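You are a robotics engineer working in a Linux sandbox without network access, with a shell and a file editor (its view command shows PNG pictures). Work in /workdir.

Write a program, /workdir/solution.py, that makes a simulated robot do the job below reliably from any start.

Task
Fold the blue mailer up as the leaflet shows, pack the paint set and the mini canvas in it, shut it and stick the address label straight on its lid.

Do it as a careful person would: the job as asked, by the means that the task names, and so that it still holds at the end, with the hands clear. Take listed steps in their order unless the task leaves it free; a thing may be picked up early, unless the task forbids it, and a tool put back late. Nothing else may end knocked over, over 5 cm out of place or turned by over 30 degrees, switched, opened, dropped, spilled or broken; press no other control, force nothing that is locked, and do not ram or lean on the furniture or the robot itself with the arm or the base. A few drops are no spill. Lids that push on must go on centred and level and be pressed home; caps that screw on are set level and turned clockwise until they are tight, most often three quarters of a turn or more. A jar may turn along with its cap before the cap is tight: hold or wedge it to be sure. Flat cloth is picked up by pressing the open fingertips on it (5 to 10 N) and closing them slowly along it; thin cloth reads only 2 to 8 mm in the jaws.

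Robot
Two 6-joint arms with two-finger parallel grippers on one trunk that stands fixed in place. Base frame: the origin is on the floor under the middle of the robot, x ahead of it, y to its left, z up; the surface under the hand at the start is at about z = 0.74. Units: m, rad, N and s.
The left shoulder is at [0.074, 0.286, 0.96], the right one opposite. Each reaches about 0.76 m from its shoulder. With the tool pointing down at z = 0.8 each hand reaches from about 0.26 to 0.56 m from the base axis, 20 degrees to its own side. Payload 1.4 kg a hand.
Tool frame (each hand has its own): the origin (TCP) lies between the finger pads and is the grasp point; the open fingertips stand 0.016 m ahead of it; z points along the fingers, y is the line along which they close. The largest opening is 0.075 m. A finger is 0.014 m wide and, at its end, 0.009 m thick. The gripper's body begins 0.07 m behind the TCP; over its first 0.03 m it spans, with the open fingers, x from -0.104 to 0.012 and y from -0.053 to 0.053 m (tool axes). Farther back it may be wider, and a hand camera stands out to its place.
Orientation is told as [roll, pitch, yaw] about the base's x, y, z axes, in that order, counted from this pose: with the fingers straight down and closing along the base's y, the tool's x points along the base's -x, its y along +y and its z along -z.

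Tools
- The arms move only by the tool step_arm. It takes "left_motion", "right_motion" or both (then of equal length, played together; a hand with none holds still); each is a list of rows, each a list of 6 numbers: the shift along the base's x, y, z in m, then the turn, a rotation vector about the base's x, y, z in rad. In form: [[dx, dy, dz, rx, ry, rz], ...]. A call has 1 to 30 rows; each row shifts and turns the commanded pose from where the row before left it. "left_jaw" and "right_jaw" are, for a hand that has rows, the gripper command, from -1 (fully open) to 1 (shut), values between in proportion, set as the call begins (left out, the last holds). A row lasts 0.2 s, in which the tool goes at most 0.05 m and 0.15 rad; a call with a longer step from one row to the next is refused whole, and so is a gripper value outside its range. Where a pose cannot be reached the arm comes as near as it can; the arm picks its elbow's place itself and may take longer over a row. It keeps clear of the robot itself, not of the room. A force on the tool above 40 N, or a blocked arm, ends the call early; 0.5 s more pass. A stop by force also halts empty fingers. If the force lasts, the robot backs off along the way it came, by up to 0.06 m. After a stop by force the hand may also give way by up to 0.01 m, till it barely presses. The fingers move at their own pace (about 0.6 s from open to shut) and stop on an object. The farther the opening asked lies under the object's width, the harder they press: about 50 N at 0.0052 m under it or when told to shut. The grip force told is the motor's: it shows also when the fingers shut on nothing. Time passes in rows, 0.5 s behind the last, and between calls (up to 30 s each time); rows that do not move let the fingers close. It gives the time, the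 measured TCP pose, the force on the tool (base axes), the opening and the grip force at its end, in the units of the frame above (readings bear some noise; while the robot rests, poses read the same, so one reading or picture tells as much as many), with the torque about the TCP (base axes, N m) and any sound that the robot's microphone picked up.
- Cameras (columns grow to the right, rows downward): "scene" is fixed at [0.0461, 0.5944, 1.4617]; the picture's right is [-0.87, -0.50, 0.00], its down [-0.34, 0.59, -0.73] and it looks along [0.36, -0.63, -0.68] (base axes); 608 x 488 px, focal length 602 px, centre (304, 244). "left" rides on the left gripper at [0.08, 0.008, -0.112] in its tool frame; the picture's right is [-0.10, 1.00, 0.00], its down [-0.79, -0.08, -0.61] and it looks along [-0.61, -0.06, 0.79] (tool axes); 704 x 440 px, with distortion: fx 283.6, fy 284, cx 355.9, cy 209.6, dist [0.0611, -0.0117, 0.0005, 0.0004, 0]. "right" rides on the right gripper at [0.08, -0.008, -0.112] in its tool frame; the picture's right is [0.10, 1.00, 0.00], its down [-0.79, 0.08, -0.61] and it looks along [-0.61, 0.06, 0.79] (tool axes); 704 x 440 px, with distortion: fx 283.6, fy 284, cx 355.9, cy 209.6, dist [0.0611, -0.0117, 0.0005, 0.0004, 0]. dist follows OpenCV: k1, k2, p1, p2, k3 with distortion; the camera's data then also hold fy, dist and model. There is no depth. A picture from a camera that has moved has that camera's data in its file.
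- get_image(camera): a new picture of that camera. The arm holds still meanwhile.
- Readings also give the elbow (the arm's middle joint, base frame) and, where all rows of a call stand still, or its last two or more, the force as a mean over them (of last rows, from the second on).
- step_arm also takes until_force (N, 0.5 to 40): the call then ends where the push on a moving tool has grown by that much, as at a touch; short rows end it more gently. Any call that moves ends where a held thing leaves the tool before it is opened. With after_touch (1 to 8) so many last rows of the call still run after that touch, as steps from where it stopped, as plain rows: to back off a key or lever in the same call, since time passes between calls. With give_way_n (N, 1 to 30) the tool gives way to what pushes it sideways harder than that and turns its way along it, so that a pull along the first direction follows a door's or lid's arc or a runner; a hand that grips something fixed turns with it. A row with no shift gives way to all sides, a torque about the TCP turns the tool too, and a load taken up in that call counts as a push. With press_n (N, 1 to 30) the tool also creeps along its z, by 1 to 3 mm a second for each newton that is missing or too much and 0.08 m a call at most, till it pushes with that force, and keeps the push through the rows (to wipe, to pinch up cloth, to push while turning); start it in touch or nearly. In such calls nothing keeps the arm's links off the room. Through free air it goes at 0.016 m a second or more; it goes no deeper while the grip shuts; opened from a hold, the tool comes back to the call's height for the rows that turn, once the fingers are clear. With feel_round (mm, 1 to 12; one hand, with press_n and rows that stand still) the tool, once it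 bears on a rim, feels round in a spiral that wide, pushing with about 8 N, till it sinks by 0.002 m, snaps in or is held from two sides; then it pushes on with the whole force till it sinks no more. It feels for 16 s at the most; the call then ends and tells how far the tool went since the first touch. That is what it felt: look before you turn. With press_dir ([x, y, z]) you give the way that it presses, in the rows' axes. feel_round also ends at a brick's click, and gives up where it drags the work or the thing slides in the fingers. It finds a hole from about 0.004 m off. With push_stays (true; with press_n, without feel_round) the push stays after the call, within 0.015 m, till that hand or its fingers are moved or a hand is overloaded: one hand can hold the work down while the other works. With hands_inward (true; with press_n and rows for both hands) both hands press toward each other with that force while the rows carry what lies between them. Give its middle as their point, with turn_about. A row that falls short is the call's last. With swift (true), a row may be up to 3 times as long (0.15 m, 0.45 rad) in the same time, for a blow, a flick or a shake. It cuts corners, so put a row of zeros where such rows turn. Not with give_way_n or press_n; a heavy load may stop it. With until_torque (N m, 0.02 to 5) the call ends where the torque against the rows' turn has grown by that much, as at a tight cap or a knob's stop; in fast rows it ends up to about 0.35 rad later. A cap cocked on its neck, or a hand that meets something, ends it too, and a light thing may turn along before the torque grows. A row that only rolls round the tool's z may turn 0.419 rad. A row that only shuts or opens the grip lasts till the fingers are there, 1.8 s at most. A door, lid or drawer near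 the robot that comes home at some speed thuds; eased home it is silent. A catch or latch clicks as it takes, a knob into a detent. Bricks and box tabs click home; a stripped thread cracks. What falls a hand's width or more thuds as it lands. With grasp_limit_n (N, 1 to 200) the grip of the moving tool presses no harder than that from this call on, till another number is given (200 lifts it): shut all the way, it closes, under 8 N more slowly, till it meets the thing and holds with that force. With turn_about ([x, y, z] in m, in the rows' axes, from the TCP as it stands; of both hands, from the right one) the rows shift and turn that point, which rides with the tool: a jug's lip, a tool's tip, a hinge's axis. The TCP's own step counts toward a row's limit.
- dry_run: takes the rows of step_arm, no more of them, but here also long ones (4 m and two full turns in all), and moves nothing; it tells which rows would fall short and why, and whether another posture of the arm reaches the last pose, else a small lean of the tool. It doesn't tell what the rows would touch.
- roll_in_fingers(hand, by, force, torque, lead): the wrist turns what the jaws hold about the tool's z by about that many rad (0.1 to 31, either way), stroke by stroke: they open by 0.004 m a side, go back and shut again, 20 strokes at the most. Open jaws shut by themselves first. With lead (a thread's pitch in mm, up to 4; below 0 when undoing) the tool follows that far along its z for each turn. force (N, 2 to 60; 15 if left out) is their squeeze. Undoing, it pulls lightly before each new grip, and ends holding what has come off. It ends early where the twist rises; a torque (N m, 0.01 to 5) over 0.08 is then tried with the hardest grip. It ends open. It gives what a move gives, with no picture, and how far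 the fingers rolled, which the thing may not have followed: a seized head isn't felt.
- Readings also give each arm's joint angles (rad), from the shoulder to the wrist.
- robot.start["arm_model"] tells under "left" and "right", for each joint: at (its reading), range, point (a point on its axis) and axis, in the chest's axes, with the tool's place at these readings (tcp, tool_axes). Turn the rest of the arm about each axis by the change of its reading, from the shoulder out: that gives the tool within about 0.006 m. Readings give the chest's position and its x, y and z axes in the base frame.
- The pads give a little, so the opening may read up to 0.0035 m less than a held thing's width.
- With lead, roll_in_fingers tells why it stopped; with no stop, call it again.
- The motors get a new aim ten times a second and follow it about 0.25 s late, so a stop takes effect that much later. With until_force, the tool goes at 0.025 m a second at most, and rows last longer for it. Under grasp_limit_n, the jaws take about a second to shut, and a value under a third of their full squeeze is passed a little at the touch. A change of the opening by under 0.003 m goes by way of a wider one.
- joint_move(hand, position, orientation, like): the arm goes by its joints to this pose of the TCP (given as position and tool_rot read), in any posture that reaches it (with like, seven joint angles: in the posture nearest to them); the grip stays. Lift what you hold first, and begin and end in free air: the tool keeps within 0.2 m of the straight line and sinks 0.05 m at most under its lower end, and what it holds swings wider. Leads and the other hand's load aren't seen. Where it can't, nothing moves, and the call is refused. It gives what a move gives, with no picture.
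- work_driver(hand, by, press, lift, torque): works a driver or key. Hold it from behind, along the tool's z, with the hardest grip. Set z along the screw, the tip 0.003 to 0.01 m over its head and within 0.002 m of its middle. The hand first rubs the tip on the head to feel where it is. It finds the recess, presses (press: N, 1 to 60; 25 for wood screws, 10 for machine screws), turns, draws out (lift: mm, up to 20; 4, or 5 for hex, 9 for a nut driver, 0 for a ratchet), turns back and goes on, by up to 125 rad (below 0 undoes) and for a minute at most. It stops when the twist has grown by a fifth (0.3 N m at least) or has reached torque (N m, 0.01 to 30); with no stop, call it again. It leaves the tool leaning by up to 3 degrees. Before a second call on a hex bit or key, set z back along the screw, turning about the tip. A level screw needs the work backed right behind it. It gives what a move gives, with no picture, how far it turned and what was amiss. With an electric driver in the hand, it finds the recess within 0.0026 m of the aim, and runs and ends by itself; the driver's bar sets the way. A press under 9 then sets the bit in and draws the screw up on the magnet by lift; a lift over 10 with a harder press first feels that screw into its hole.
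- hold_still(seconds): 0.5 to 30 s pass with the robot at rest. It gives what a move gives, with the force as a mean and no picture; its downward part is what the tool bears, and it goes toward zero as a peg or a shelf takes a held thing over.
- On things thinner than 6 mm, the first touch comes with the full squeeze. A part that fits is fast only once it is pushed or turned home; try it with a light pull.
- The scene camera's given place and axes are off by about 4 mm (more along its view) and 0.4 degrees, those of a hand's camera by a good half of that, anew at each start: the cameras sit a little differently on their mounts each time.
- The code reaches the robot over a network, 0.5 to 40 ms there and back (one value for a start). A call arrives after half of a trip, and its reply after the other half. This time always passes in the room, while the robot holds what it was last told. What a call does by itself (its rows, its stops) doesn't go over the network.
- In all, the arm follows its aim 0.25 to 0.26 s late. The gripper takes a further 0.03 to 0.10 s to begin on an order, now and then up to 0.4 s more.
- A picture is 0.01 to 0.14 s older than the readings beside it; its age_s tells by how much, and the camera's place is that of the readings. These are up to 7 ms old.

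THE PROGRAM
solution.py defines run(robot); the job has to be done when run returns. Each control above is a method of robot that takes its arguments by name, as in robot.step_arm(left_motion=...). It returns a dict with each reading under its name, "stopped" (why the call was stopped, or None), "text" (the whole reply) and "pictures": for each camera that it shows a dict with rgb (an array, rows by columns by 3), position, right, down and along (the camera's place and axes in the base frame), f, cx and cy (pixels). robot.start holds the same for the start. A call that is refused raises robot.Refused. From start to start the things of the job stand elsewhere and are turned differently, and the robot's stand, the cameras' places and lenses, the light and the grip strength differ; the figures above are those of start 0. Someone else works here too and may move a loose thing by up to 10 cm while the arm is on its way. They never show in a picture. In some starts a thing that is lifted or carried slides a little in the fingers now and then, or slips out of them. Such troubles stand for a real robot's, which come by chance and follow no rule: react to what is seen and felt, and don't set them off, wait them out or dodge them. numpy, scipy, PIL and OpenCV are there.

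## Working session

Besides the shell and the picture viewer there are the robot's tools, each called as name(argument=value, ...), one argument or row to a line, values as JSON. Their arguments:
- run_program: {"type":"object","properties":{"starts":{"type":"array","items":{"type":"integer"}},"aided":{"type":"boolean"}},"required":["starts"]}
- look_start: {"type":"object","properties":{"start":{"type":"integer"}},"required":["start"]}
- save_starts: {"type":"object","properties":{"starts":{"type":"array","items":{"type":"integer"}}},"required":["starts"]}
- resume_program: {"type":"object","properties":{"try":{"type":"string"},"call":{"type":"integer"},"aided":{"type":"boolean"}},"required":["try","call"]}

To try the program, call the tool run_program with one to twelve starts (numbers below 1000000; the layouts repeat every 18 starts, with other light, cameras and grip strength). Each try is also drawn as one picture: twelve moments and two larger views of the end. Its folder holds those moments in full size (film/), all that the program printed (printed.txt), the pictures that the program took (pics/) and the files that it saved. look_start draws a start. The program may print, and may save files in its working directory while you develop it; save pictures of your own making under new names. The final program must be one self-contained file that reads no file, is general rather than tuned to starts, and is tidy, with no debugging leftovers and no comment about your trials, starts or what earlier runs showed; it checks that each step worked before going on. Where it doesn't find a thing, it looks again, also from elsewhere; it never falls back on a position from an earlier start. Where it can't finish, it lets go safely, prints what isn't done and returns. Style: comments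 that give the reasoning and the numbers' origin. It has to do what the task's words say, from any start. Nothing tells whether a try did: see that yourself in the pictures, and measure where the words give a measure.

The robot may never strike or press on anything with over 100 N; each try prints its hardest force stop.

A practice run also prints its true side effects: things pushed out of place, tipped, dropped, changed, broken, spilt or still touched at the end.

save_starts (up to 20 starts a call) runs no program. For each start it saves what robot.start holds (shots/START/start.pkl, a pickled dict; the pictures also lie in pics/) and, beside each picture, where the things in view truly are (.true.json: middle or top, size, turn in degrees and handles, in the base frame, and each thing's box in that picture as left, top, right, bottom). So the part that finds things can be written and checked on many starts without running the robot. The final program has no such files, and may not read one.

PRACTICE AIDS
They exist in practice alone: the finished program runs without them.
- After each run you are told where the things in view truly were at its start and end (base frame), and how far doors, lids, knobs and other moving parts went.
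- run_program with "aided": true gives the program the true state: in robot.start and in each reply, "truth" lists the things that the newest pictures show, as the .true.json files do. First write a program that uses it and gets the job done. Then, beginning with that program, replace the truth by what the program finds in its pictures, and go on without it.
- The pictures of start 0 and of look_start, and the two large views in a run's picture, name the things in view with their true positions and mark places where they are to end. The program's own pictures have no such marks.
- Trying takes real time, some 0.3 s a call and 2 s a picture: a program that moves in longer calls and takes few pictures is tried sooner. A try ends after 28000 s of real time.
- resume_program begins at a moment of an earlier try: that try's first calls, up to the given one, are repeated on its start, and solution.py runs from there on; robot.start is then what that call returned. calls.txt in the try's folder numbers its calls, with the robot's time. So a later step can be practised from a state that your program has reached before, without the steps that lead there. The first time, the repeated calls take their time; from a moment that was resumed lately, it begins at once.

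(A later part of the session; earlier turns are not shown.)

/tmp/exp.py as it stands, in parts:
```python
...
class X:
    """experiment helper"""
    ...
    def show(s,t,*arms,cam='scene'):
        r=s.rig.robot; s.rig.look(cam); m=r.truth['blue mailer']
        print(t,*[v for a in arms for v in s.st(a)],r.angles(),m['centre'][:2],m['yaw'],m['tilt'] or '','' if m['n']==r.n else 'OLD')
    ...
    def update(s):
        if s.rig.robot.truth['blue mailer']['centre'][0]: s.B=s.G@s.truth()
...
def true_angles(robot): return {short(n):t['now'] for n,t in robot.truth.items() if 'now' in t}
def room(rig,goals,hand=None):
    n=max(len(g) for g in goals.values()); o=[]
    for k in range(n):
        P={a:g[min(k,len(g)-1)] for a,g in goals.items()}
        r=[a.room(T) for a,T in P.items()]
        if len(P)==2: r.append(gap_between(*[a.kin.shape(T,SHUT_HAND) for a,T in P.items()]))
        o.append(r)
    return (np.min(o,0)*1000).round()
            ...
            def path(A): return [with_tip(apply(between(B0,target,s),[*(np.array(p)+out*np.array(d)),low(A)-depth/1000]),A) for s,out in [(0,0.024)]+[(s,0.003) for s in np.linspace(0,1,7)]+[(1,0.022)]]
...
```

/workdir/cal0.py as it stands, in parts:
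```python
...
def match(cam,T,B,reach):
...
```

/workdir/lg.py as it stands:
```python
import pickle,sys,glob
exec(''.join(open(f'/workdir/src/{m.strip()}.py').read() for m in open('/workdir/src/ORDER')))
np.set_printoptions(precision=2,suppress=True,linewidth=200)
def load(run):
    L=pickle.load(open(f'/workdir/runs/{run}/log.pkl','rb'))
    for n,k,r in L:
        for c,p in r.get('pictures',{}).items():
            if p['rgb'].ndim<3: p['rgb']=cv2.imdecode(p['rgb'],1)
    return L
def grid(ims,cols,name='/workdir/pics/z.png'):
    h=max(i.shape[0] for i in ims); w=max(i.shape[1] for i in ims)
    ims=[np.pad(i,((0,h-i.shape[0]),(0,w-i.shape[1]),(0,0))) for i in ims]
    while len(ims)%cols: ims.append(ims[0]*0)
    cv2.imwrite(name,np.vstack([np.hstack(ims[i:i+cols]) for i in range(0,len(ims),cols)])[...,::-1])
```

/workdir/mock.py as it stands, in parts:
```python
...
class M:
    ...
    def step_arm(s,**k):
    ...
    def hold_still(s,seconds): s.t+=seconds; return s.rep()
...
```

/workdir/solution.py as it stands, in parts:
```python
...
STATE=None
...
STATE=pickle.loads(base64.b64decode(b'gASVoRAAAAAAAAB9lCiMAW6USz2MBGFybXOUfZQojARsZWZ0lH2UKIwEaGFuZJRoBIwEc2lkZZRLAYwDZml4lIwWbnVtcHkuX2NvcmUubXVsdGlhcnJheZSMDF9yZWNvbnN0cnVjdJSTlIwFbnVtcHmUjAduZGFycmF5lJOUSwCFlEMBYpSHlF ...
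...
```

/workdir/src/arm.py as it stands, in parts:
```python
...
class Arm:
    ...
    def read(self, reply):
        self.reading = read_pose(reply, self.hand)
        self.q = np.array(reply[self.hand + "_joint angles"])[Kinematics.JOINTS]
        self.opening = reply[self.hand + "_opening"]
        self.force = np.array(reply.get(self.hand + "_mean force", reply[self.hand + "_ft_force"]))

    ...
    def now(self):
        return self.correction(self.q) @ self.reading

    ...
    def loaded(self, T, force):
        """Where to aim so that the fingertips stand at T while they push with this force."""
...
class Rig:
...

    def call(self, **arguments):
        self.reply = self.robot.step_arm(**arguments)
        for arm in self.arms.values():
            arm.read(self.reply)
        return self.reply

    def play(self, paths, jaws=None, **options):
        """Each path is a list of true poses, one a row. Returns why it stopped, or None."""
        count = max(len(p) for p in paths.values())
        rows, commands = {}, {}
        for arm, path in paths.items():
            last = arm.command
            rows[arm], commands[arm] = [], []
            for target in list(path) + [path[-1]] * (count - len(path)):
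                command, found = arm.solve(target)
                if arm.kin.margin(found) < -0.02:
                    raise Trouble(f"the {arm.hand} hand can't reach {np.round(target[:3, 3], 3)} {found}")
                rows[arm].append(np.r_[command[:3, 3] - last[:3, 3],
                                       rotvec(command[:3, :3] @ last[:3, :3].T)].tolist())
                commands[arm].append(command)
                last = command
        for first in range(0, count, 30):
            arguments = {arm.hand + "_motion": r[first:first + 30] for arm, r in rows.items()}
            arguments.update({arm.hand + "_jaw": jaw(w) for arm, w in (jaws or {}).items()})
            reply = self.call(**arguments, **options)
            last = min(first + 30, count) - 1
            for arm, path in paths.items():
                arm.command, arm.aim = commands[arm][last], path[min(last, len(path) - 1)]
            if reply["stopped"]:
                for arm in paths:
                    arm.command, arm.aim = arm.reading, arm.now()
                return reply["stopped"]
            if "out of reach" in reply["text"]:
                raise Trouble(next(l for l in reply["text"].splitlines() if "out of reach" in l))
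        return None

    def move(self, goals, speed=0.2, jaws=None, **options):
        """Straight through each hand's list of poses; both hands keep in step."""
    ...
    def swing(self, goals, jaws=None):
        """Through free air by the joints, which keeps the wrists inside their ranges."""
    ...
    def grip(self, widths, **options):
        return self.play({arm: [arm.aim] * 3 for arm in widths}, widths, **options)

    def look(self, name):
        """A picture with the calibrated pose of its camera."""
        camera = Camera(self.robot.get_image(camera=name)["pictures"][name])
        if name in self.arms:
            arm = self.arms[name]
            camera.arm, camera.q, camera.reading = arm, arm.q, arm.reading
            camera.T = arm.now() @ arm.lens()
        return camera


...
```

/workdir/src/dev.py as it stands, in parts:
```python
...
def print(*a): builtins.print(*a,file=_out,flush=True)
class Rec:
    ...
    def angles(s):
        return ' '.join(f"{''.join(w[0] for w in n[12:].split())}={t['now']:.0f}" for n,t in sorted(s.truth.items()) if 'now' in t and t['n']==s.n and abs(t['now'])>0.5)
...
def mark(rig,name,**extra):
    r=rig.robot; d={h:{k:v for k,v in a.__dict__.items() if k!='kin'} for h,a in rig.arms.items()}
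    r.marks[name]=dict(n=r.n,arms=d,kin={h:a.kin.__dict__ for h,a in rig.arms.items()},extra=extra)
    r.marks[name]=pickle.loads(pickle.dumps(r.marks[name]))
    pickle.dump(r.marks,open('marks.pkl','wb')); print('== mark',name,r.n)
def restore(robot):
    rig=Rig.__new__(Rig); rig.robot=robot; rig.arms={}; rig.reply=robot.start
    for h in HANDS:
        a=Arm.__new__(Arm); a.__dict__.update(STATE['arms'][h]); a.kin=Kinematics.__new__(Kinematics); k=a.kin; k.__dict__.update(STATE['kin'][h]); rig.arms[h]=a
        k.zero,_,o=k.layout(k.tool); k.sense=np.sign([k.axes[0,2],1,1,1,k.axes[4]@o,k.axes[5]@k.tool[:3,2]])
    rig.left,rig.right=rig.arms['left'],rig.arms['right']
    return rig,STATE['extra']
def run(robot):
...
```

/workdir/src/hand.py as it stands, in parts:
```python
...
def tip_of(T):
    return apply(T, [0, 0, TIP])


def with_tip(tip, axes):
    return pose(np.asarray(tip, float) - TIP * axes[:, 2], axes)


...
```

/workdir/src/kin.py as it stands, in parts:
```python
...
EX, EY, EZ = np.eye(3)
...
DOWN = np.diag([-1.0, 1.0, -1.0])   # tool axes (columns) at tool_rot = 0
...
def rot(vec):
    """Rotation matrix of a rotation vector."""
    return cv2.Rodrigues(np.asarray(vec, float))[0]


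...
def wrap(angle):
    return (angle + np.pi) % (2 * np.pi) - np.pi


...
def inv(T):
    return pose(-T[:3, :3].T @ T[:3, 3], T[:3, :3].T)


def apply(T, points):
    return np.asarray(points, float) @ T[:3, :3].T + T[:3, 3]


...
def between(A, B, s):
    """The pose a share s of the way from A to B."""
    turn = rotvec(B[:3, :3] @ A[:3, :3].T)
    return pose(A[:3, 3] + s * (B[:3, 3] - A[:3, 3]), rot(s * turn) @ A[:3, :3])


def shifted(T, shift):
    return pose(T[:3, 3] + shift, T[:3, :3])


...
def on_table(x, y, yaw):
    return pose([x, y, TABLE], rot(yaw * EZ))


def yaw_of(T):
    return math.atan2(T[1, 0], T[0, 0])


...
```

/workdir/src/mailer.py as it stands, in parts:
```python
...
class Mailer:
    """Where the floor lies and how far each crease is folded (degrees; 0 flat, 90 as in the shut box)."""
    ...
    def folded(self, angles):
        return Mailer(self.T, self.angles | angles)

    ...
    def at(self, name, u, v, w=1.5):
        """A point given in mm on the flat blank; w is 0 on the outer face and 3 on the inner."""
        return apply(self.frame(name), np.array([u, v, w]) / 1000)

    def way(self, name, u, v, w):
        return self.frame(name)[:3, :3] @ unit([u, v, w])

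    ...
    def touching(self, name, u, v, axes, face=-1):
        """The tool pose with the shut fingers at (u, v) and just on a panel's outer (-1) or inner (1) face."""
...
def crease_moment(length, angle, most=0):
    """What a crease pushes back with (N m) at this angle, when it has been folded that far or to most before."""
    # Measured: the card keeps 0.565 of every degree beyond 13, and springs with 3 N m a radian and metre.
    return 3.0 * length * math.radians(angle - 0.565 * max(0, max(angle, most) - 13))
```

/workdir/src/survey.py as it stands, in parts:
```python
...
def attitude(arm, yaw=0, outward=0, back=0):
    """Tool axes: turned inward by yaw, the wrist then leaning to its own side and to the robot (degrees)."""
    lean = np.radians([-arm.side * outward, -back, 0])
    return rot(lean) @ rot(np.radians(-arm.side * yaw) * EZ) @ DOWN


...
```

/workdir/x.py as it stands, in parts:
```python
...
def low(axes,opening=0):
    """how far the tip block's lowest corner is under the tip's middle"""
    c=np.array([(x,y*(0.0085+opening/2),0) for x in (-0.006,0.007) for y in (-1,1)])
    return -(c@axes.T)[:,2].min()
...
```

```bash
cd /workdir; cat > e26.py <<'E'
def main(robot):
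    rig,ex=restore(robot); L,R=rig.left,rig.right
    x=X(rig,ex['B']); x.G=ex['G']
    M=Mailer(x.B); B=x.B[:3,:3]
    def ax(lean): return B@rot(np.radians(lean)*EX)@DOWN    # lean>0: body toward -v
    H=M.touching('floor',0,0,ax(-35),1)
    rig.swing({L:shifted(H,0.05*EZ),R:with_tip(M.at('front',30,-130,50),ax(0))})
    rig.move({L:[shifted(H,0.008*EZ),shifted(H,-0.003*EZ),L.loaded(H,-16*EZ)],R:[with_tip(M.at('front',30,-125,10),ax(0)),with_tip(M.at('front',30,-125,-1),ax(0))]},speed=0.08)
    x.show('down',L,R)
    def edge(t,lean,F=7):
        m=M.folded({'front':t}); A=ax(lean)
        T=with_tip(m.at('front',30,-108.2,-0.5)-0.0085*A[:,1]-(0.002*t/30)*EZ,A)
        return R.loaded(T,F*m.way('front',0,1,0)+crease_moment(0.17,t)/0.059*m.way('front',0,0,1))
    def face(t,lean,r=46):
        m=M.folded({'front':t})
        return R.loaded(m.touching('front',30,-49-r,ax(lean)),crease_moment(0.17,t)/r*1000*m.way('front',0,0,1))
    rig.move({R:[edge(0,0)]*2},speed=0.03); x.show('press',L,R)
    for t,l in ((10,0),(20,0),(30,10),(40,25)):
        rig.move({R:[edge(t,l)]},speed=0.04); x.show(t,R)
    if true_angles(robot)['front']<20: return
    for t,l in ((55,35),(70,35),(90,35),(110,35),(125,30),(140,25),(155,20),(170,20),(180,20)):
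        if t==140: rig.move({L:[H,shifted(H,B@[0,0.05,0.04])]})
        s=rig.move({R:[face(t,l)]},speed=0.08); x.show((t,s),R)
        if s: break
    rig.move({R:[face(t,l) for t,l in ((150,20),(120,30),(90,35),(70,35))]},speed=0.1); x.show('off',R)
    rig.move({a:shifted(a.aim,0.08*EZ) for a in (L,R)}); x.show('up'); x.update()
    mark(rig,'b',B=x.B,G=x.G)
E
./b e26 032_start10 a
```

```text
resume 032_start10 67
```

resume_program(
  try="032_start10",
  call=67,
  aided=true,
)

```text
start 10: the program ran to its end; ended at 111 s after 36 calls; force stops 1, the hardest at 40 N; side effects: none; picture: runs/033_start10/film.png
truly, at the start (base frame, m): blue mailer middle [0.41, -0.138, 0.742], turned -11.0 degrees; paint set middle [0.496, -0.4, 0.749], turned 36.0 degrees; blue mailer inside top [0.411, -0.134, 0.743], turned -11.0 degrees; mini canvas middle [0.255, -0.41, 0.748], turned 147.0 degrees; address label middle [0.353, 0.245, 0.815], turned -90.0 degrees; blue mailer left back ear middle [0.32, -0.042, 0.742], turned to -0.0 degrees (shut 90.0, open 0.0); blue mailer left front ear middle [0.291, -0.193, 0.742], turned to -0.0 degrees (shut 90.0, open 0.0); blue mailer left lid wing middle [0.343, 0.033, 0.742], turned to -0.0 degrees (shut 90.0, open 0.0); blue mailer left wall top middle [0.262, -0.109, 0.742], turned to -0.0 degrees (shut 90.0, open 0.0); blue mailer left inner wall middle [0.23, -0.103, 0.742], turned to -0.0 degrees (shut 90.0, open 0.0); blue mailer left outer wall middle [0.294, -0.116, 0.742], turned to -0.0 degrees (shut 90.0, open 0.0); blue mailer front wall middle [0.395, -0.215, 0.742], turned to -0.0 degrees (shut 90.0, open 0.0); blue mailer back wall middle [0.425, -0.061, 0.742], turned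 to -0.0 degrees (shut 90.0, open 0.0); blue mailer lid middle [0.44, 0.014, 0.742], turned to -0.0 degrees (shut 90.0, open 0.0); blue mailer tuck flap middle [0.454, 0.086, 0.742], turned to 0.0 degrees (shut 90.0, open 0.0); blue mailer right front ear middle [0.499, -0.234, 0.742], turned to -0.0 degrees (shut 90.0, open 0.0)
truly, at the end (base frame, m): blue mailer middle [0.36, -0.065, 0.742], turned -3.0 degrees; paint set middle [0.496, -0.4, 0.749], turned 36.0 degrees; blue mailer inside top [0.36, -0.061, 0.743], turned -3.0 degrees; address label middle [0.348, 0.255, 0.815], turned -95.0 degrees; blue mailer front wall middle [0.358, -0.116, 0.771], turned to 86.6 degrees (shut 90.0, open 0.0); blue mailer back wall middle [0.364, 0.014, 0.742], turned to 0.0 degrees (shut 90.0, open 0.0); blue mailer right front ear middle [0.461, -0.13, 0.769], turned to -27.0 degrees (shut 90.0, open 0.0); blue mailer right back ear middle [0.47, 0.007, 0.742], turned to 0.0 degrees (shut 90.0, open 0.0); blue mailer lid middle [0.367, 0.09, 0.742], turned to -0.0 degrees (shut 90.0, open 0.0); blue mailer left back ear middle [0.258, 0.017, 0.742], turned to 0.1 degrees (shut 90.0, open 0.0); blue mailer right outer wall middle [0.478, -0.07, 0.742], turned to 0.0 degrees (shut 90.0, open 0.0); blue mailer left outer wall middle [0.242, -0.059, 0.742], turned to 0.0 degrees (shut 90.0, open 0.0); blue mailer right lid wing middle [0.466, 0.086, 0.742], turned to 0.0 degrees (shut 90.0, open 0.0); blue mailer right wall top middle [0.511, -0.072, 0.742], turned to 0.0 degrees (shut 90.0, open 0.0); blue mailer left lid wing middle [0.269, 0.095, 0.742], turned to 0.2 degrees (shut 90.0, open 0.0); blue mailer left wall top middle [0.21, -0.058, 0.742], turned to -0.0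 degrees (shut 90.0, open 0.0)
truly, parts that move: blue mailer left back ear turns from 90 (shut) to 0 (open) degrees: -0 at the start, -0 to 0.1 on the way, 0.1 at the end; blue mailer left front ear turns from 90 (shut) to 0 (open) degrees: -0 at the start, -41.3 to -0 on the way, -27 at the end; blue mailer left lid wing turns from 90 (shut) to 0 (open) degrees: -0 at the start, -0 to 0.2 on the way, 0.2 at the end; blue mailer left wall top turns from 90 (shut) to 0 (open) degrees: -0 at the start, -0 to -0 on the way, -0 at the end; blue mailer left inner wall turns from 90 (shut) to 0 (open) degrees: -0 at the start, -0 to -0 on the way, -0 at the end; blue mailer left outer wall turns from 90 (shut) to 0 (open) degrees: -0 at the start, -0 to -0 on the way, 0 at the end; blue mailer front wall turns from 90 (shut) to 0 (open) degrees: -0 at the start, -0 to 156.6 on the way, 86.6 at the end; blue mailer back wall turns from 90 (shut) to 0 (open) degrees: -0 at the start, -0 to -0 on the way, 0 at the end
```

```bash
cd /workdir; ./o
```

```text
## runs/033_start10
down [ 25.3 -15.3  -1.2] [-0.  3. 22.] 0.0 [  37.9 -145.7    0.5] [-1. -1.  4.] 0.0 rfe=1 [0.359, -0.076] -3.0  
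press [ 25.1 -15.5  -0.9] [-0.  3. 22.] 0.0 [  36.8 -130.3    1.4] [-4. -9.  1.] 0.0 rfe=1 [0.359, -0.076] -3.0  
10 [  36.9 -129.7    8.3] [ 0. -8. -4.] 0.0 fw=6 rfe=1 [0.359, -0.076] -3.0  
20 [  37.  -127.7   17.1] [-0. -9. -4.] 0.0 fw=15 rfe=1 [0.359, -0.076] -3.0  
30 [  36.9 -125.3   24.7] [ 6. -5. -2.] 0.0 fw=23 rfe=1 [0.359, -0.076] -3.0  
40 [  36.8 -119.8   32.9] [-3. -8.  3.] 0.0 fw=35 rfe=1 [0.359, -0.076] -3.0  
(55, None) [  36.7 -110.4   36.7] [ -0. -18.  13.] 0.0 fw=44 rfe=1 [0.359, -0.075] -3.0  
(70, None) [ 38.3 -80.3  48.1] [ 6. -4. -7.] 0.0 fw=82 rfe=1 [0.359, -0.075] -3.0  
(90, None) [ 38.  -62.7  53.5] [ 3. -5. -5.] 0.0 fw=101 rfe=1 [0.359, -0.075] -3.0  
(110, None) [ 36.6 -42.6  54. ] [-2. -3.  2.] 0.0 fw=117 rfe=1 [0.359, -0.075] -3.0  
(125, None) [ 36.8 -28.9  46.2] [-5. -3.  2.] 0.0 fw=131 [0.359, -0.075] -3.0  
(140, None) [ 37.  -17.   39.3] [ 3. -3.  9.] 0.0 fw=139 lfe=-4 rfe=-4 [0.359, -0.068] -3.0  
(155, None) [ 36.1 -12.6  32.4] [ 1. -8. 24.] 0.0 fw=146 lfe=-14 rfe=-14 [0.359, -0.068] -3.0  
(170, None) [ 32.4 -13.4  22.8] [-0. -6. 35.] 0.0 fw=150 lfe=-26 rfe=-26 [0.359, -0.068] -3.0  
(180, None) [ 32.8 -11.5  16.2] [ 1. -1. 36.] 0.0 fw=157 lfe=-41 rfe=-41 [0.359, -0.068] -3.0  
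off [ 38.4 -72.3  59.5] [0. 1. 3.] 0.0 fw=87 lfe=-27 rfe=-27 [0.36, -0.065] -3.0  
up fw=87 lfe=-27 rfe=-27 [0.36, -0.065] -3.0  
== mark b 103
```

```bash
cd /workdir; cat > e27.py <<'E'
def main(robot):
    rig,ex=restore(robot); L,R=rig.left,rig.right
    x=X(rig,ex['B']); x.G=ex['G']; x.show('start'); x.update()
    M=Mailer(x.B,true_angles(robot)); B=x.B[:3,:3]
    def ax(lean): return B@rot(np.radians(lean)*EX)@DOWN    # lean>0: body toward -v
    H=M.touching('floor',-20,-3,ax(20),1)
    rig.move({L:shifted(L.aim,[0,0.1,0.02])})
    rig.swing({R:shifted(H,-0.08*H[:3,2]),L:with_tip(M.at('tuck',0,268,100),ax(0))})
    rig.move({R:[shifted(H,0.008*EZ),shifted(H,-0.003*EZ),R.loaded(H,-16*EZ)],L:[with_tip(M.at('tuck',0,268,10),ax(0)),with_tip(M.at('tuck',0,268,-1),ax(0))]},speed=0.08)
    x.show('down',L,R)
    def edge(t,lean,pre=7,under=0):
        r=206-11*(t/85)**2-pre-under; A=ax(-lean); a=np.radians(t)
        return with_tip(M.at('floor',0,49+r*np.cos(a),-0.5+r*np.sin(a))+0.0085*A[:,1],A)
    def face(t,lean,r=52,extra=0):
        m=M.folded({'back':t})
        return L.loaded(m.touching('back',0,49+r,ax(-lean)),(crease_moment(0.17,t)+extra)/r*1000*m.way('back',0,0,1))
    rig.move({L:[edge(0,0)]*2},speed=0.03); x.show('press',L,R)
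    for t,l,u in ((5,0,0),(12,0,0),(22,0,0),(35,10,2),(50,25,8),(65,35,15),(80,45,20)):
        rig.move({L:[edge(t,l,7,u)]},speed=0.06); x.show(t,L)
    if true_angles(robot)['back']<20: return
    for t,u in ((82,60),(80,100),(78,125)):
        rig.move({L:[edge(t,45,7,u)]},speed=0.1); x.show((t,u),L)
    def back(t):
        rig.move({L:[face(t-20,45),face(100,45),face(65,45)]},speed=0.1); x.show('off',L)
    for t in (80,100,120,130,140,148,155):
        g={L:[face(t,45,extra=np.interp(t,[100,135,150,157],[0,0.2,0.7,1.0]))]}
        if t==130: g={L:[L.aim]+g[L],R:[H,shifted(H,B@[0,-0.02,0.03])]}
        if t==140: g[R]=[shifted(H,B@[0,-0.04,0.05])]
        print(room(rig,g))
        s=rig.move(g,speed=0.08); x.show((t,s),L)
        if s: break
        if t>=140: back(t); rig.move({L:[face(100,45),face(t-20,45)]},speed=0.1)
    back(t)
    rig.move({L:shifted(L.aim,B@[0,0.08,0.02]),R:shifted(R.aim,B@[0,-0.08,0.05])}); x.show('up'); x.update()
    mark(rig,'b',B=x.B,G=x.G)
E
./b e27 033_start10 b
```

```text
resume 033_start10 103
```

resume_program(
  try="033_start10",
  call=103,
  aided=true,
)

```text
start 10: the program ran to its end; ended at 129 s after 21 calls; force stops 4, the hardest at 56 N; side effects: none; picture: runs/034_start10/film.png
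truly, at the start (base frame, m): blue mailer middle [0.41, -0.138, 0.742], turned -11.0 degrees; paint set middle [0.496, -0.4, 0.749], turned 36.0 degrees; blue mailer inside top [0.411, -0.134, 0.743], turned -11.0 degrees; mini canvas middle [0.255, -0.41, 0.748], turned 147.0 degrees; address label middle [0.353, 0.245, 0.815], turned -90.0 degrees; blue mailer left back ear middle [0.32, -0.042, 0.742], turned to -0.0 degrees (shut 90.0, open 0.0); blue mailer left front ear middle [0.291, -0.193, 0.742], turned to -0.0 degrees (shut 90.0, open 0.0); blue mailer left lid wing middle [0.343, 0.033, 0.742], turned to -0.0 degrees (shut 90.0, open 0.0); blue mailer left wall top middle [0.262, -0.109, 0.742], turned to -0.0 degrees (shut 90.0, open 0.0); blue mailer left inner wall middle [0.23, -0.103, 0.742], turned to -0.0 degrees (shut 90.0, open 0.0); blue mailer left outer wall middle [0.294, -0.116, 0.742], turned to -0.0 degrees (shut 90.0, open 0.0); blue mailer front wall middle [0.395, -0.215, 0.742], turned to -0.0 degrees (shut 90.0, open 0.0); blue mailer back wall middle [0.425, -0.061, 0.742], turned to -0.0 degrees (shut 90.0, open 0.0); blue mailer lid middle [0.44, 0.014, 0.742], turned to -0.0 degrees (shut 90.0, open 0.0); blue mailer tuck flap middle [0.454, 0.086, 0.742], turned to 0.0 degrees (shut 90.0, open 0.0); blue mailer right front ear middle [0.499, -0.234, 0.742], turned to -0.0 degrees (shut 90.0, open 0.0)
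truly, at the end (base frame, m): blue mailer middle [0.359, -0.065, 0.742], turned -3.0 degrees; paint set middle [0.496, -0.4, 0.749], turned 36.0 degrees; blue mailer inside top [0.36, -0.061, 0.743], turned -3.0 degrees; mini canvas middle [0.255, -0.41, 0.748], turned 147.0 degrees; address label middle [0.348, 0.255, 0.815], turned -95.0 degrees; blue mailer front wall middle [0.357, -0.116, 0.771], turned to 86.1 degrees (shut 90.0, open 0.0); blue mailer left front ear middle [0.253, -0.12, 0.769], turned to -25.8 degrees (shut 90.0, open 0.0); blue mailer right front ear middle [0.461, -0.13, 0.769], turned to -25.8 degrees (shut 90.0, open 0.0); blue mailer left outer wall middle [0.242, -0.059, 0.742], turned to 0.0 degrees (shut 90.0, open 0.0); blue mailer back wall middle [0.363, 0.014, 0.742], turned to 0.0 degrees (shut 90.0, open 0.0); blue mailer right outer wall middle [0.477, -0.07, 0.742], turned to -0.0 degrees (shut 90.0, open 0.0); blue mailer left wall top middle [0.209, -0.058, 0.742], turned to -0.0 degrees (shut 90.0, open 0.0); blue mailer left back ear middle [0.257, 0.017, 0.742], turned to 0.1 degrees (shut 90.0, open 0.0); blue mailer right back ear middle [0.469, 0.007, 0.742], turned to 0.0 degrees (shut 90.0, open 0.0); blue mailer lid middle [0.367, 0.09, 0.742], turned to -0.0 degrees (shut 90.0, open 0.0); blue mailer right wall top middle [0.51, -0.072, 0.742], turned to 0.0 degrees (shut 90.0, open 0.0)
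truly, parts that move: blue mailer left back ear turns from 90 (shut) to 0 (open) degrees: -0 at the start, -0 to 0.1 on the way, 0.1 at the end; blue mailer left front ear turns from 90 (shut) to 0 (open) degrees: -0 at the start, -40.1 to -0 on the way, -25.8 at the end; blue mailer left lid wing turns from 90 (shut) to 0 (open) degrees: -0 at the start, -0 to 0.2 on the way, 0.2 at the end; blue mailer left wall top turns from 90 (shut) to 0 (open) degrees: -0 at the start, -0 to -0 on the way, -0 at the end; blue mailer left inner wall turns from 90 (shut) to 0 (open) degrees: -0 at the start, -0 to -0 on the way, -0 at the end; blue mailer left outer wall turns from 90 (shut) to 0 (open) degrees: -0 at the start, -0 to -0 on the way, 0 at the end; blue mailer front wall turns from 90 (shut) to 0 (open) degrees: -0 at the start, -0 to 156.2 on the way, 86.1 at the end; blue mailer back wall turns from 90 (shut) to 0 (open) degrees: -0 at the start, -0 to -0 on the way, 0 at the end
```

```bash
cd /workdir; ./o
```

```text
## runs/034_start10
start fw=86 lfe=-26 rfe=-26 [0.359, -0.065] -3.0  
down [ 24.3 248.9  74.4] [ 0. -0.  9.] 0.0 [-10.9 -33.5  46.9] [ 1.  1. -2.] 0.0 fw=86 lfe=-26 rfe=-26 [0.359, -0.065] -3.0  
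press [ 23.3 248.2  74.5] [0. 0. 8.] 0.0 [-10.9 -33.3  46.8] [ 1.  1. -1.] 0.0 fw=86 lfe=-26 rfe=-26 [0.359, -0.065] -3.0  
5 [ 23.4 248.3  74.6] [-2. -0.  8.] 0.0 fw=86 lfe=-26 rfe=-26 [0.359, -0.065] -3.0  
12 [ 23.3 248.6  74.7] [ 1.  0. 10.] 0.0 fw=86 lfe=-26 rfe=-26 [0.359, -0.065] -3.0  
22 [ 20.1 246.4  74.5] [3. 4. 8.] 0.1 fw=86 lfe=-26 rfe=-26 [0.359, -0.065] -3.0  
35 [ -4.9 219.1 107.1] [ 4. -2. -2.] 0.0 fw=86 lfe=-26 rfe=-26 [0.359, -0.065] -3.0  
50 [ -5.6 179.7 137. ] [ 1.  0. -2.] 0.0 fw=86 lfe=-26 rfe=-26 [0.359, -0.065] -3.0  
65 [ -5.2 133.1 152.4] [ 5. -0. -0.] 0.0 fw=86 lfe=-26 rfe=-26 [0.359, -0.065] -3.0  
80 [ -6.3  87.2 157.6] [ 2. -0.  2.] 0.0 fw=86 lfe=-26 rfe=-26 [0.359, -0.065] -3.0  
```

```bash
cd /workdir; ./o 024 | grep -v "^  " | cut -c1-140 | head -24;  ./o 025 | cut -c1-170 | head -40; cat >> x.py <<'E'
def axb(M,lean_v=0,lean_u=0,yaw=0):
    """tool axes in the box frame: yaw, then body leaning toward -v, then toward +u"""
    return M.T[:3,:3]@rot(np.radians(lean_u)*EY)@rot(np.radians(lean_v)*EX)@rot(np.radians(yaw)*EZ)@DOWN
def state(x):
    x.rig.look('scene'); x.update(); return Mailer(x.B,true_angles(x.rig.robot))
def carry(x,arm,target,u=-35,yaw=0,lean=0):
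    rig=x.rig; M=state(x)
    G=with_tip(M.at('front',u,-85),axb(M,90-M.angles['front']+lean,0,yaw)); path=[between(M.T,target,s)@inv(M.T)@G for s in np.linspace(0,1,7)]
    print('carry room',room(rig,{arm:path}))
    rig.swing({arm:shifted(G,0.06*EZ)},jaws={arm:0.03}); rig.move({arm:G}); rig.grip({arm:0},grasp_limit_n=30)
    rig.move({arm:[shifted(T,0.002*EZ) for T in path]+[path[-1]]},speed=0.12); rig.grip({arm:0.03},grasp_limit_n=200)
    rig.move({arm:shifted(arm.aim,0.06*EZ)}); x.show('carried',arm); x.update(); print('  aim err',(tip_of(arm.now())-tip_of(arm.aim))*1000,'err',(x.B[:2,3]-target[:2,3])*1000)
E
python3 - <<'E'
s=open('/workdir/e27.py').read()
s=s.replace("    M=Mailer(x.B,true","    rig.move({L:shifted(L.aim,[0,0.1,0.02])})\n    carry(x,R,on_table(0.35,-0.14,0)); mark(rig,'a',B=x.B,G=x.G)\n    M=Mailer(x.B,true").replace("    rig.move({L:shifted(L.aim,[0,0.1,0.02])})\n    rig.swing","    rig.swing").replace("ax(0))})","ax(0))},jaws={R:0})")
open('/workdir/e27.py','w').write(s)
E
./b e27 033_start10 b
```

```text
## runs/024_start7
start riw=17 [0.356, -0.033, 0.742] -110.0 0 
under [210.21  20.04   4.7 ] [-30.  -9.] [20.2  5.7 18. ] 0.0 riw=18 rwt=1 [0.356, -0.033, 0.741] -110.0 0 
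(45, 0) [159.7   20.05  71.93] [-22.6  -6.5] [ 1.4 -0.1 -2.3] 0.0 riw=36 row=31 rwt=11 [0.357, -0.031, 0.741] -110.0 0 
off riw=34 row=9 rwt=8 [0.357, -0.031, 0.741] -110.0 0 
(45, 15) [159.19  20.92  70.93] [-23.  -6.] [ 0.3  0.9 -3. ] 0.0 riw=28 row=38 rwt=7 [0.356, -0.031, 0.741] -110.0 0 
off riw=35 row=9 rwt=8 [0.356, -0.031, 0.741] -110.0 0 
(75, 0) [113.68  20.02  99.96] [-19.7  -5.2] [ 2.  -2.9 -0.2] 0.0 riw=27 row=68 rwt=6 [0.356, -0.031, 0.741] -110.0 0 
off riw=37 row=8 rwt=9 [0.356, -0.031, 0.741] -110.0 0 
(75, 15) [114.72  18.98  99.57] [-19.5  -5.3] [ 2.4 -3.6 -0.3] 0.0 riw=24 row=70 rwt=4 [0.356, -0.032, 0.741] -110.0 0 
off riw=35 row=10 rwt=8 [0.356, -0.032, 0.741] -110.0 0 
(95, 0) [77.55 19.53 93.78] [-19.5  -5.3] [ 3.5 -3.7 -0. ] 0.0 riw=25 row=92 rwt=5 [0.356, -0.032, 0.741] -110.0 0 
off riw=19 row=45 rwt=1 [0.356, -0.032, 0.741] -110.0 0 
(110, 0) [60.93 19.59 78.87] [-19.4  -5.3] [ 3.4 -2.9  1. ] 0.0 riw=20 row=110 rwt=2 [0.356, -0.032, 0.741] -110.0 0 
off riw=19 row=55 rwt=1 [0.356, -0.032, 0.741] -110.0 0 
(120, 0) [62.46 19.   54.3 ] [-18.7  -5.2] [ 5.5 -2.5  1.5] 0.0 riw=2 row=123 rwt=-6 [0.356, -0.032, 0.741] -110.0 0 
off riw=12 row=62 rwt=-1 [0.356, -0.032, 0.741] -110.0 0 
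(135, 0) [57.1  18.03 38.11] [-18.6  -5.8] [ 5.2 -2.4  3.6] 0.0 riw=-21 row=137 rwt=-12 [0.356, -0.032, 0.741] -110.0 0 
off riw=-2 row=70 rwt=-1 [0.356, -0.032, 0.741] -110.0 0 
== mark b 57
late riw=-2 row=70 rwt=-1 [0.356, -0.033, 0.741] -110.0 0 
## runs/025_start7
start riw=-2 row=70 rwt=-1 [0.356, -0.032, 0.741] -110.0 0 
    [70.1, -0.7, -1.7] []
(20, 100, 75, 0.1) [144.58   0.55 100.87] [-0.8 -0.3] [ 2.7 -1.7  0.4] 74.9 riw=2 row=86 rwt=1 [0.356, -0.032, 0.741] -110.0 0 
    [85.5, 1.1, 2.0] []
(-20, 92, 75, 0.1) [103.92   0.48  92.08] [-1.1 -0.8] [ 3.2 -2.7  1. ] 74.9 riw=1 row=110 rwt=1 [0.356, -0.032, 0.741] -110.0 0 
    [109.9, 0.9, 1.1] []
(-45, 72, 75, 0.0) [81.11  0.37 72.21] [-0.8 -0.9] [ 0.7 -0.3  0.9] 74.9 riw=2 row=128 rwt=2 [0.356, -0.032, 0.741] -110.0 0 
    [127.9, 1.6, 2.0] []
(-50, 55, 68, 0.1) [71.62  0.74 55.09] [-0.7 -0.9] [ 2.1 -0.1  2.7] 68.0 riw=3 row=139 rwt=3 [0.356, -0.032, 0.741] -110.0 0 
    [138.9, 2.7, 2.9] []
(-45, 40, 55, 0.2) [66.24  1.41 42.21] [-1.8 -0.8] [ 0.7 -0.2  7.8] 54.9 riw=14 row=142 rwt=14 [0.356, -0.032, 0.741] -110.0 0 
    [142.3, 13.9, 14.1] []
(-38, 30, 44, 1.1) [60.32  1.16 36.07] [-3.4 -1.1] [-2.2  2.  13.8] 44.0 riw=3 row=143 rwt=44 [0.356, -0.032, 0.741] -110.0 0 
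    [143.3, 44.1, 3.1] []
(-28, 22, 32, 2.1) [55.61  1.44 30.33] [-5.4 -1.5] [-3.7  0.  14.7] 32.4 riw=-8 row=144 rwt=71 [0.356, -0.032, 0.741] -110.0 0 
    [144.4, 70.8, -7.9] []
(-18, 18, 20, 3.6) [52.2  0.5 28.3] [-7.3 -2. ] [-4.9 -1.8 18. ] 20.6 riw=-13 row=145 rwt=74 [0.356, -0.033, 0.741] -110.0 0 
    [145.3, 74.2, -13.3] []
(-12, 18, 12, 23.8) [54.66 -0.16 29.72] [-7.1 -2.2] [-4.4  1.6 22.7] 15.9 riw=-31 row=142 rwt=97 [0.355, -0.033, 0.741] -110.0 0 
    [141.6, 97.1, -30.8] []
(-8, 18, 0, 59.8) [56.27 -0.16 29.88] [-6.4 -2.3] [-1.2 -1.1 22.6] 11.6 riw=-60 row=140 rwt=128 [0.355, -0.034, 0.741] -110.0 0 
    [140.1, 127.5, -59.5] []
open [60.68 -0.27 27.27] [-5.5 -2.1] [-0.5  1.4 19.2] 40.0 riw=-39 row=145 rwt=98 [0.355, -0.034, 0.741] -110.0 0 
    [145.2, 98.5, -39.3] []
off riw=-26 row=96 rwt=67 [0.355, -0.037, 0.741] -109.0 0 
    [96.2, 67.2, -26.4] []
== mark b 88
resume 033_start10 103
```

resume_program(
  try="033_start10",
  call=103,
  aided=true,
)

```text
start 10: the program ran to its end; ended at 137 s after 29 calls; force stops 0; side effects: post mailer is still touched; post mailer front is still touched; picture: runs/035_start10/film.png
truly, at the start (base frame, m): blue mailer middle [0.41, -0.138, 0.742], turned -11.0 degrees; paint set middle [0.496, -0.4, 0.749], turned 36.0 degrees; blue mailer inside top [0.411, -0.134, 0.743], turned -11.0 degrees; mini canvas middle [0.255, -0.41, 0.748], turned 147.0 degrees; address label middle [0.353, 0.245, 0.815], turned -90.0 degrees; blue mailer left back ear middle [0.32, -0.042, 0.742], turned to -0.0 degrees (shut 90.0, open 0.0); blue mailer left front ear middle [0.291, -0.193, 0.742], turned to -0.0 degrees (shut 90.0, open 0.0); blue mailer left lid wing middle [0.343,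 0.033, 0.742], turned to -0.0 degrees (shut 90.0, open 0.0); blue mailer left wall top middle [0.262, -0.109, 0.742], turned to -0.0 degrees (shut 90.0, open 0.0); blue mailer left inner wall middle [0.23, -0.103, 0.742], turned to -0.0 degrees (shut 90.0, open 0.0); blue mailer left outer wall middle [0.294, -0.116, 0.742], turned to -0.0 degrees (shut 90.0, open 0.0); blue mailer front wall middle [0.395, -0.215, 0.742], turned to -0.0 degrees (shut 90.0, open 0.0); blue mailer back wall middle [0.425, -0.061, 0.742], turned to -0.0 degrees (shut 90.0, open 0.0); blue mailer lid middle [0.44, 0.014, 0.742], turned to -0.0 degrees (shut 90.0, open 0.0); blue mailer tuck flap middle [0.454, 0.086, 0.742], turned to 0.0 degrees (shut 90.0, open 0.0); blue mailer right front ear middle [0.499, -0.234, 0.742], turned to -0.0 degrees (shut 90.0, open 0.0)
truly, at the end (base frame, m): blue mailer middle [0.34, -0.224, 0.741], turned -1.0 degrees; paint set middle [0.496, -0.4, 0.749], turned 36.0 degrees; blue mailer inside top [0.34, -0.22, 0.743], turned -1.0 degrees; mini canvas middle [0.255, -0.41, 0.748], turned 147.0 degrees; address label middle [0.348, 0.255, 0.815], turned -95.0 degrees; blue mailer front wall middle [0.339, -0.247, 0.754], turned to 154.5 degrees (shut 90.0, open 0.0); blue mailer back wall middle [0.341, -0.146, 0.742], turned to 0.1 degrees (shut 90.0, open 0.0); blue mailer left front ear middle [0.243, -0.254, 0.77], turned to -57.6 degrees (shut 90.0, open 0.0); blue mailer left outer wall middle [0.222, -0.222, 0.742], turned to 0.5 degrees (shut 90.0, open 0.0); blue mailer left back ear middle [0.235, -0.146, 0.742], turned to 0.4 degrees (shut 90.0, open 0.0); blue mailer right front ear middle [0.436, -0.258, 0.77], turned to -57.6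 degrees (shut 90.0, open 0.0); blue mailer right outer wall middle [0.458, -0.226, 0.742], turned to 0.6 degrees (shut 90.0, open 0.0); blue mailer right back ear middle [0.447, -0.149, 0.742], turned to 0.3 degrees (shut 90.0, open 0.0); blue mailer lid middle [0.342, -0.069, 0.742], turned to -0.1 degrees (shut 90.0, open 0.0); blue mailer right wall top middle [0.491, -0.227, 0.742], turned to -0.1 degrees (shut 90.0, open 0.0); blue mailer left lid wing middle [0.244, -0.067, 0.742], turned to 0.2 degrees (shut 90.0, open 0.0)
truly, parts that move: blue mailer left back ear turns from 90 (shut) to 0 (open) degrees: -0 at the start, -0 to 0.4 on the way, 0.4 at the end; blue mailer left front ear turns from 90 (shut) to 0 (open) degrees: -0 at the start, -57.6 to -0 on the way, -57.6 at the end; blue mailer left lid wing turns from 90 (shut) to 0 (open) degrees: -0 at the start, -0 to 0.2 on the way, 0.2 at the end; blue mailer left wall top turns from 90 (shut) to 0 (open) degrees: -0 at the start, -0 to -0 on the way, -0 at the end; blue mailer left inner wall turns from 90 (shut) to 0 (open) degrees: -0 at the start, -0.1 to -0 on the way, -0.1 at the end; blue mailer left outer wall turns from 90 (shut) to 0 (open) degrees: -0 at the start, -0 to 0.5 on the way, 0.5 at the end; blue mailer front wall turns from 90 (shut) to 0 (open) degrees: -0 at the start, -0 to 154.5 on the way, 154.5 at the end; blue mailer back wall turns from 90 (shut) to 0 (open) degrees: -0 at the start, -0 to 0.2 on the way, 0.1 at the end
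```

```bash
cd /workdir; ./o
```

```text
## runs/035_start10
start fw=86 rfe=-26 [0.359, -0.065] -3.0  
carry room [63.]
carried [ -32.6 -149.9   97.1] [ 2.  2. -1.] 29.9 fw=86 rfe=-26 [0.344, -0.185] 1.0  
  aim err [  7.33 -18.52  -0.3 ] err [ -2.43 -41.78]
== mark a 113
down [ 24.6 246.7   0.4] [-2.  1.  2.] 0.0 [-14.6 -15.    7.8] [ 2.  5. 18.] 0.2 fw=150 rfe=-31 [0.34, -0.217] -1.0  
press [ 23.8 239.2  -0.7] [-3.  4.  2.] 0.0 [-14.7 -16.4   6.5] [ 1.  4. 15.] 0.2 fw=152 rfe=-41 [0.34, -0.22] -1.0  
5 [ 24.5 237.6  14.2] [ 0.  0. -2.] 0.0 fw=154 rfe=-49 row=1 [0.34, -0.224] -1.0  
12 [ 24.3 233.5  37.7] [ 0. -0. -2.] 0.0 fw=154 rfe=-56 row=1 [0.34, -0.224] -1.0  
22 [ 24.2 221.9  71.5] [ 0.  1. -2.] 0.0 fw=154 rfe=-57 row=1 [0.34, -0.224] -1.0  
35 [ 24.  197.3 108.5] [ 6. -5. -1.] 0.0 fw=154 lfe=-57 rfe=-57 row=1 [0.34, -0.224] -1.0  
50 [ 25.7 157.  136.8] [-1.  1. -2.] 0.0 fw=154 rfe=-57 row=1 [0.34, -0.224] -1.0  
65 [ 24.9 112.5 154.4] [ 5. -3.  1.] 0.0 fw=154 rfe=-57 row=1 [0.34, -0.224] -1.0  
80 [ 26.8  65.5 161.2] [-3.  4.  2.] 0.0 fw=154 rfe=-58 row=1 [0.34, -0.224] -1.0  
```

```bash
cd /workdir; python3 - <<'E'
from lg import *
import collections,re
C=collections.Counter()
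for run in ('035_start10','034_start10','025_start7','023_start7'):
  for n,k,r in load(run)[1:]:
    if n=='step_arm':
        for l in r['text'].splitlines():
            if not re.match(r'(left|right)_|chest|t:',l): C[re.sub(r'[\d.]+','#',l)]+=1
for k,v in C.items(): print(v,k)
print(r['text']); print(list(r))
E
```

```text
24 left joints allow a turn about the tool's z of: [#, -#]
28 stops so far: #, the hardest at # N
34 right joints allow a turn about the tool's z of: [#, -#]
4 stopped in row # (left hand): the force on the tool passed its limit at # N (the readings are from after the stop); the commanded pose is now the measured one
1 right hand out of reach, approached as far as the arm can: row # (row #: the arm would meet the robot's body; short by # m and # rad)
1 right joints allow a turn about the tool's z of: [#, #]
t: 25.5
left_position: [0.2584, 0.2981, 1.0029]
left_tool_rot: [-0.005, 0.0, 0.002]
left_ft_force: [0.2, 0.6, 0.5]
left_wrist_torque: [0.02, -0.02, -0.01]
left_opening: 0.0751
left_gripper_force: 0.1
left_joint angles: [0.003, -0.11, 0.0, 1.838, 1.414, 1.566, 0.007]
left_elbow: [0.0511, 0.301, 1.2215]
right_position: [0.2756, -0.2562, 0.7905]
right_tool_rot: [0.661, -0.042, -0.329]
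right_ft_force: [-0.6, -0.5, 0.7]
right_wrist_torque: [-0.09, 0.08, 0.02]
right_opening: 0.0
right_gripper_force: 46.2
right_joint angles: [-0.29, 0.281, 0.0, 2.56, 0.227, 0.911, 0.051]
right_elbow: [0.1486, -0.3262, 1.213]
right hand out of reach, approached as far as the arm can: row 11 (row 11: the arm would meet the robot's body; short by 0.004 m and 0.035 rad)
right joints allow a turn about the tool's z of: [1.92, 0.0]
chest position: [0.0001, -0.0, 0.9599]
chest axes: [[1.0, 0.0, 0.0], [0.0, 1.0, 0.0], [0.0, 0.0, 1.0]]
['stopped', 'text', 't', 'left_position', 'left_tool_rot', 'left_ft_force', 'left_wrist_torque', 'left_opening', 'left_gripper_force', 'left_joint angles', 'left_elbow', 'right_position', 'right_tool_rot', 'right_ft_force', 'right_wrist_torque', 'right_opening', 'right_gripper_force', 'right_joint angles', 'right_elbow', 'right hand out of reach, approached as far as the arm can', "right joints allow a turn about the tool's z of", 'chest position', 'chest axes', 'truth', 'pictures', 'n']
```

```bash
cd /workdir; python3 - <<'E'
s=open('/workdir/src/arm.py').read()
s=s.replace('''    def look(self, name):''','''    def anchor(self, arm):
        """Opening from a hold resets the command to some place near by; this makes it known again. Free air only."""
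        angles = Rotation.from_matrix(arm.command[:3, :3] @ DOWN).as_euler("xyz")
        self.take(self.robot.joint_move(hand=arm.hand, position=arm.command[:3, 3].tolist(),
                                        orientation=angles.tolist(), like=np.insert(arm.q, 2, 0).tolist()))

    def look(self, name):''')
s=s.replace('''    def call(self, **arguments):
        self.reply = self.robot.step_arm(**arguments)
        for arm in self.arms.values():
            arm.read(self.reply)
        return self.reply
''','''    def take(self, reply):
        self.reply = reply
        for arm in self.arms.values():
            arm.read(reply)
        return reply
''').replace("reply = self.call(**arguments, **options)","reply = self.take(self.robot.step_arm(**arguments, **options))")
open('/workdir/src/arm.py','w').write(s)
s=open('/workdir/src/dev.py').read()
s=s.replace("    return rig,STATE['extra']","""    rig.take(robot.start)
    for a in rig.arms.values():
        if np.linalg.norm(a.reading[:3,3]-a.command[:3,3])>0.004: print('anchor',a.hand,(a.reading[:3,3]-a.command[:3,3])*1000); rig.anchor(a)
    return rig,STATE['extra']""")
open('/workdir/src/dev.py','w').write(s)
s=open('/workdir/x.py').read()
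s=s.replace("rig.move({arm:shifted(arm.aim,0.06*EZ)}); x.show('carried',arm)","rig.move({arm:shifted(arm.aim,0.06*EZ)}); rig.anchor(arm); x.show('carried',arm)")
s+='''
def begin(robot):
    rig,ex=restore(robot); x=X(rig,ex['B']); x.G=ex['G']; x.show('start'); x.update(); return rig,rig.left,rig.right,x
def keep(x,name): mark(x.rig,name,B=x.B,G=x.G)
'''
open('/workdir/x.py','w').write(s)
E
cat > e28.py <<'E'
def main(robot):
    rig,L,R,x=begin(robot)
    def cage(target,depth,speed,**opt):
        B0=x.B; g={}; pre={}
        for a,p,d in ((L,(-0.074,0.198),(-.6,.8)),(R,(0.131,-0.050),(.707,-.707))):
            def path(A): return [with_tip(apply(between(B0,target,s),[*(np.array(p)+out*np.array(d)),low(A)-depth/1000]),A) for s,out in [(0,0.024)]+[(s,0.003) for s in np.linspace(0,1,7)]+[(1,0.022)]]
            for k in [(0,0,0),(90,0,0),(0,0,8),(0,8,15),(45,0,0),(-45,0,0),(0,15,25)]:
                P=path(attitude(a,*k))
                if min(a.room(T) for T in P)>0.015: break
            else: print('none',a.hand)
            g[a]=P; print(k)
        rig.swing({a:shifted(g[a][0],0.05*EZ) for a in g},jaws={L:0,R:0})
        rig.move({a:shifted(g[a][0],0.012*EZ) for a in g}); rig.move({a:g[a][:2] for a in g},speed=0.05)
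        s=rig.move({a:g[a][2:-1] for a in g},speed=speed,**opt); x.show(s,L,R)
        rig.move({a:[shifted(g[a][-1],0.006*EZ),shifted(g[a][-1],0.05*EZ)] for a in g}); rig.look('scene'); x.update()
        print('err',(x.B[:2,3]-target[:2,3])*1000,round(np.degrees(wrap(yaw_of(x.B)-yaw_of(target))),1))
    cage(on_table(0.34,-0.13,0),0.5,0.06); keep(x,'a')
    front(rig,L,R,x); keep(x,'b'); back(rig,L,R,x); keep(x,'c')
def front(rig,L,R,x):
    M=state(x); B=x.B[:3,:3]; ax=lambda l: axb(M,l)
    H=M.touching('floor',0,0,ax(-35),1)
    rig.swing({L:shifted(H,0.05*EZ),R:with_tip(M.at('front',30,-130,50),ax(0))})
    rig.move({L:[shifted(H,0.008*EZ),shifted(H,-0.003*EZ),L.loaded(H,-14*EZ)],R:[with_tip(M.at('front',30,-125,10),ax(0)),with_tip(M.at('front',30,-125,-1),ax(0))]},speed=0.08)
    def edge(t,lean,F=7):
        m=M.folded({'front':t}); A=ax(lean)
        T=with_tip(m.at('front',30,-108.2,-0.5)-0.0085*A[:,1]-(0.002*t/30)*EZ,A)
        return R.loaded(T,F*m.way('front',0,1,0)+crease_moment(0.17,t)/0.059*m.way('front',0,0,1))
    def face(t,lean,r=50,extra=0):
        m=M.folded({'front':t})
        return R.loaded(m.touching('front',30,-49-r,ax(lean)),(crease_moment(0.17,t)+extra)/r*1000*m.way('front',0,0,1))
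    rig.move({R:[edge(0,0)]*2},speed=0.03); x.show('press',L,R)
    rig.move({R:[edge(t,l) for t,l in ((10,0),(20,0),(30,10),(45,25))]+[face(t,l) for t,l in ((65,35),(80,35),(100,35),(120,30))]},speed=0.06); x.show(120,L,R)
    rig.move({L:[H,shifted(H,B@[0,0.06,0.04])]})
    for t,l,e,w in ((135,25,0,0),(140,22,0.2,0),(140,22,0.2,4),(146,20,0.5,0),(146,20,0.5,4)):
        s=rig.move({R:[face(125,30),face(t,l,50,e)]},speed=0.08)
        if w: rig.robot.hold_still(seconds=w)
        x.show((t,w,s),R)
        rig.move({R:[face(t,l) for t,l in ((120,30),(90,35),(55,35))]},speed=0.1); x.show('off'); rig.move({R:[face(90,35)]},speed=0.1)
    rig.move({R:[face(60,35)]})
    rig.move({a:shifted(a.aim,0.08*EZ) for a in (L,R)}); x.show('up'); x.update()
def back(rig,L,R,x):
    M=state(x); B=x.B[:3,:3]; ax=lambda l: axb(M,l); robot=rig.robot
    H=M.touching('floor',-20,-3,ax(20),1)
    rig.move({L:shifted(L.aim,[0,0.1,0.02])})
    rig.swing({R:shifted(H,-0.08*H[:3,2]),L:with_tip(M.at('tuck',0,268,100),ax(0))},jaws={R:0})
    rig.move({R:[shifted(H,0.008*EZ),shifted(H,-0.003*EZ),R.loaded(H,-14*EZ)],L:[with_tip(M.at('tuck',0,268,10),ax(0)),with_tip(M.at('tuck',0,268,-1),ax(0))]},speed=0.08)
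    x.show('down',L,R)
    def edge(t,lean,pre=7,under=0):
        r=206-11*(t/85)**2-pre-under; A=ax(-lean); a=np.radians(t)
        return with_tip(M.at('floor',0,49+r*np.cos(a),-0.5+r*np.sin(a))+0.0085*A[:,1],A)
    def face(t,lean,r=52,extra=0):
        m=M.folded({'back':t})
        return L.loaded(m.touching('back',0,49+r,ax(-lean)),(crease_moment(0.17,t)+extra)/r*1000*m.way('back',0,0,1))
    rig.move({L:[edge(0,0)]*2},speed=0.03); x.show('press',L,R)
    for t,l,u in ((5,0,0),(12,0,0),(22,0,0),(35,10,2),(50,25,8),(65,35,15),(80,45,20)):
        rig.move({L:[edge(t,l,7,u)]},speed=0.06); x.show(t,L)
    if true_angles(robot)['back']<20: return
    for t,u in ((82,60),(80,100),(78,125)):
        rig.move({L:[edge(t,45,7,u)]},speed=0.1); x.show((t,u),L)
    def off(t):
        rig.move({L:[face(t-20,45),face(100,45),face(65,45)]},speed=0.1); x.show('off',L)
    for t in (80,100,120,130,140,146):
        g={L:[face(t,45,extra=np.interp(t,[100,135,146],[0,0.2,0.7]))]}
        if t==130: g={L:[L.aim]+g[L],R:[H,shifted(H,B@[0,-0.02,0.03])]}
        if t==140: g[R]=[shifted(H,B@[0,-0.04,0.05])]
        s=rig.move(g,speed=0.08); x.show((t,s),L)
        if s: break
        if t==140: off(t); rig.move({L:[face(100,45),face(t-20,45)]},speed=0.1)
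    off(t)
    rig.move({L:shifted(L.aim,B@[0,0.08,0.02]),R:shifted(R.aim,B@[0,-0.08,0.05])}); x.show('up'); x.update()
E
./b e28 027_start10 cal
```

```text
resume 027_start10 61
```

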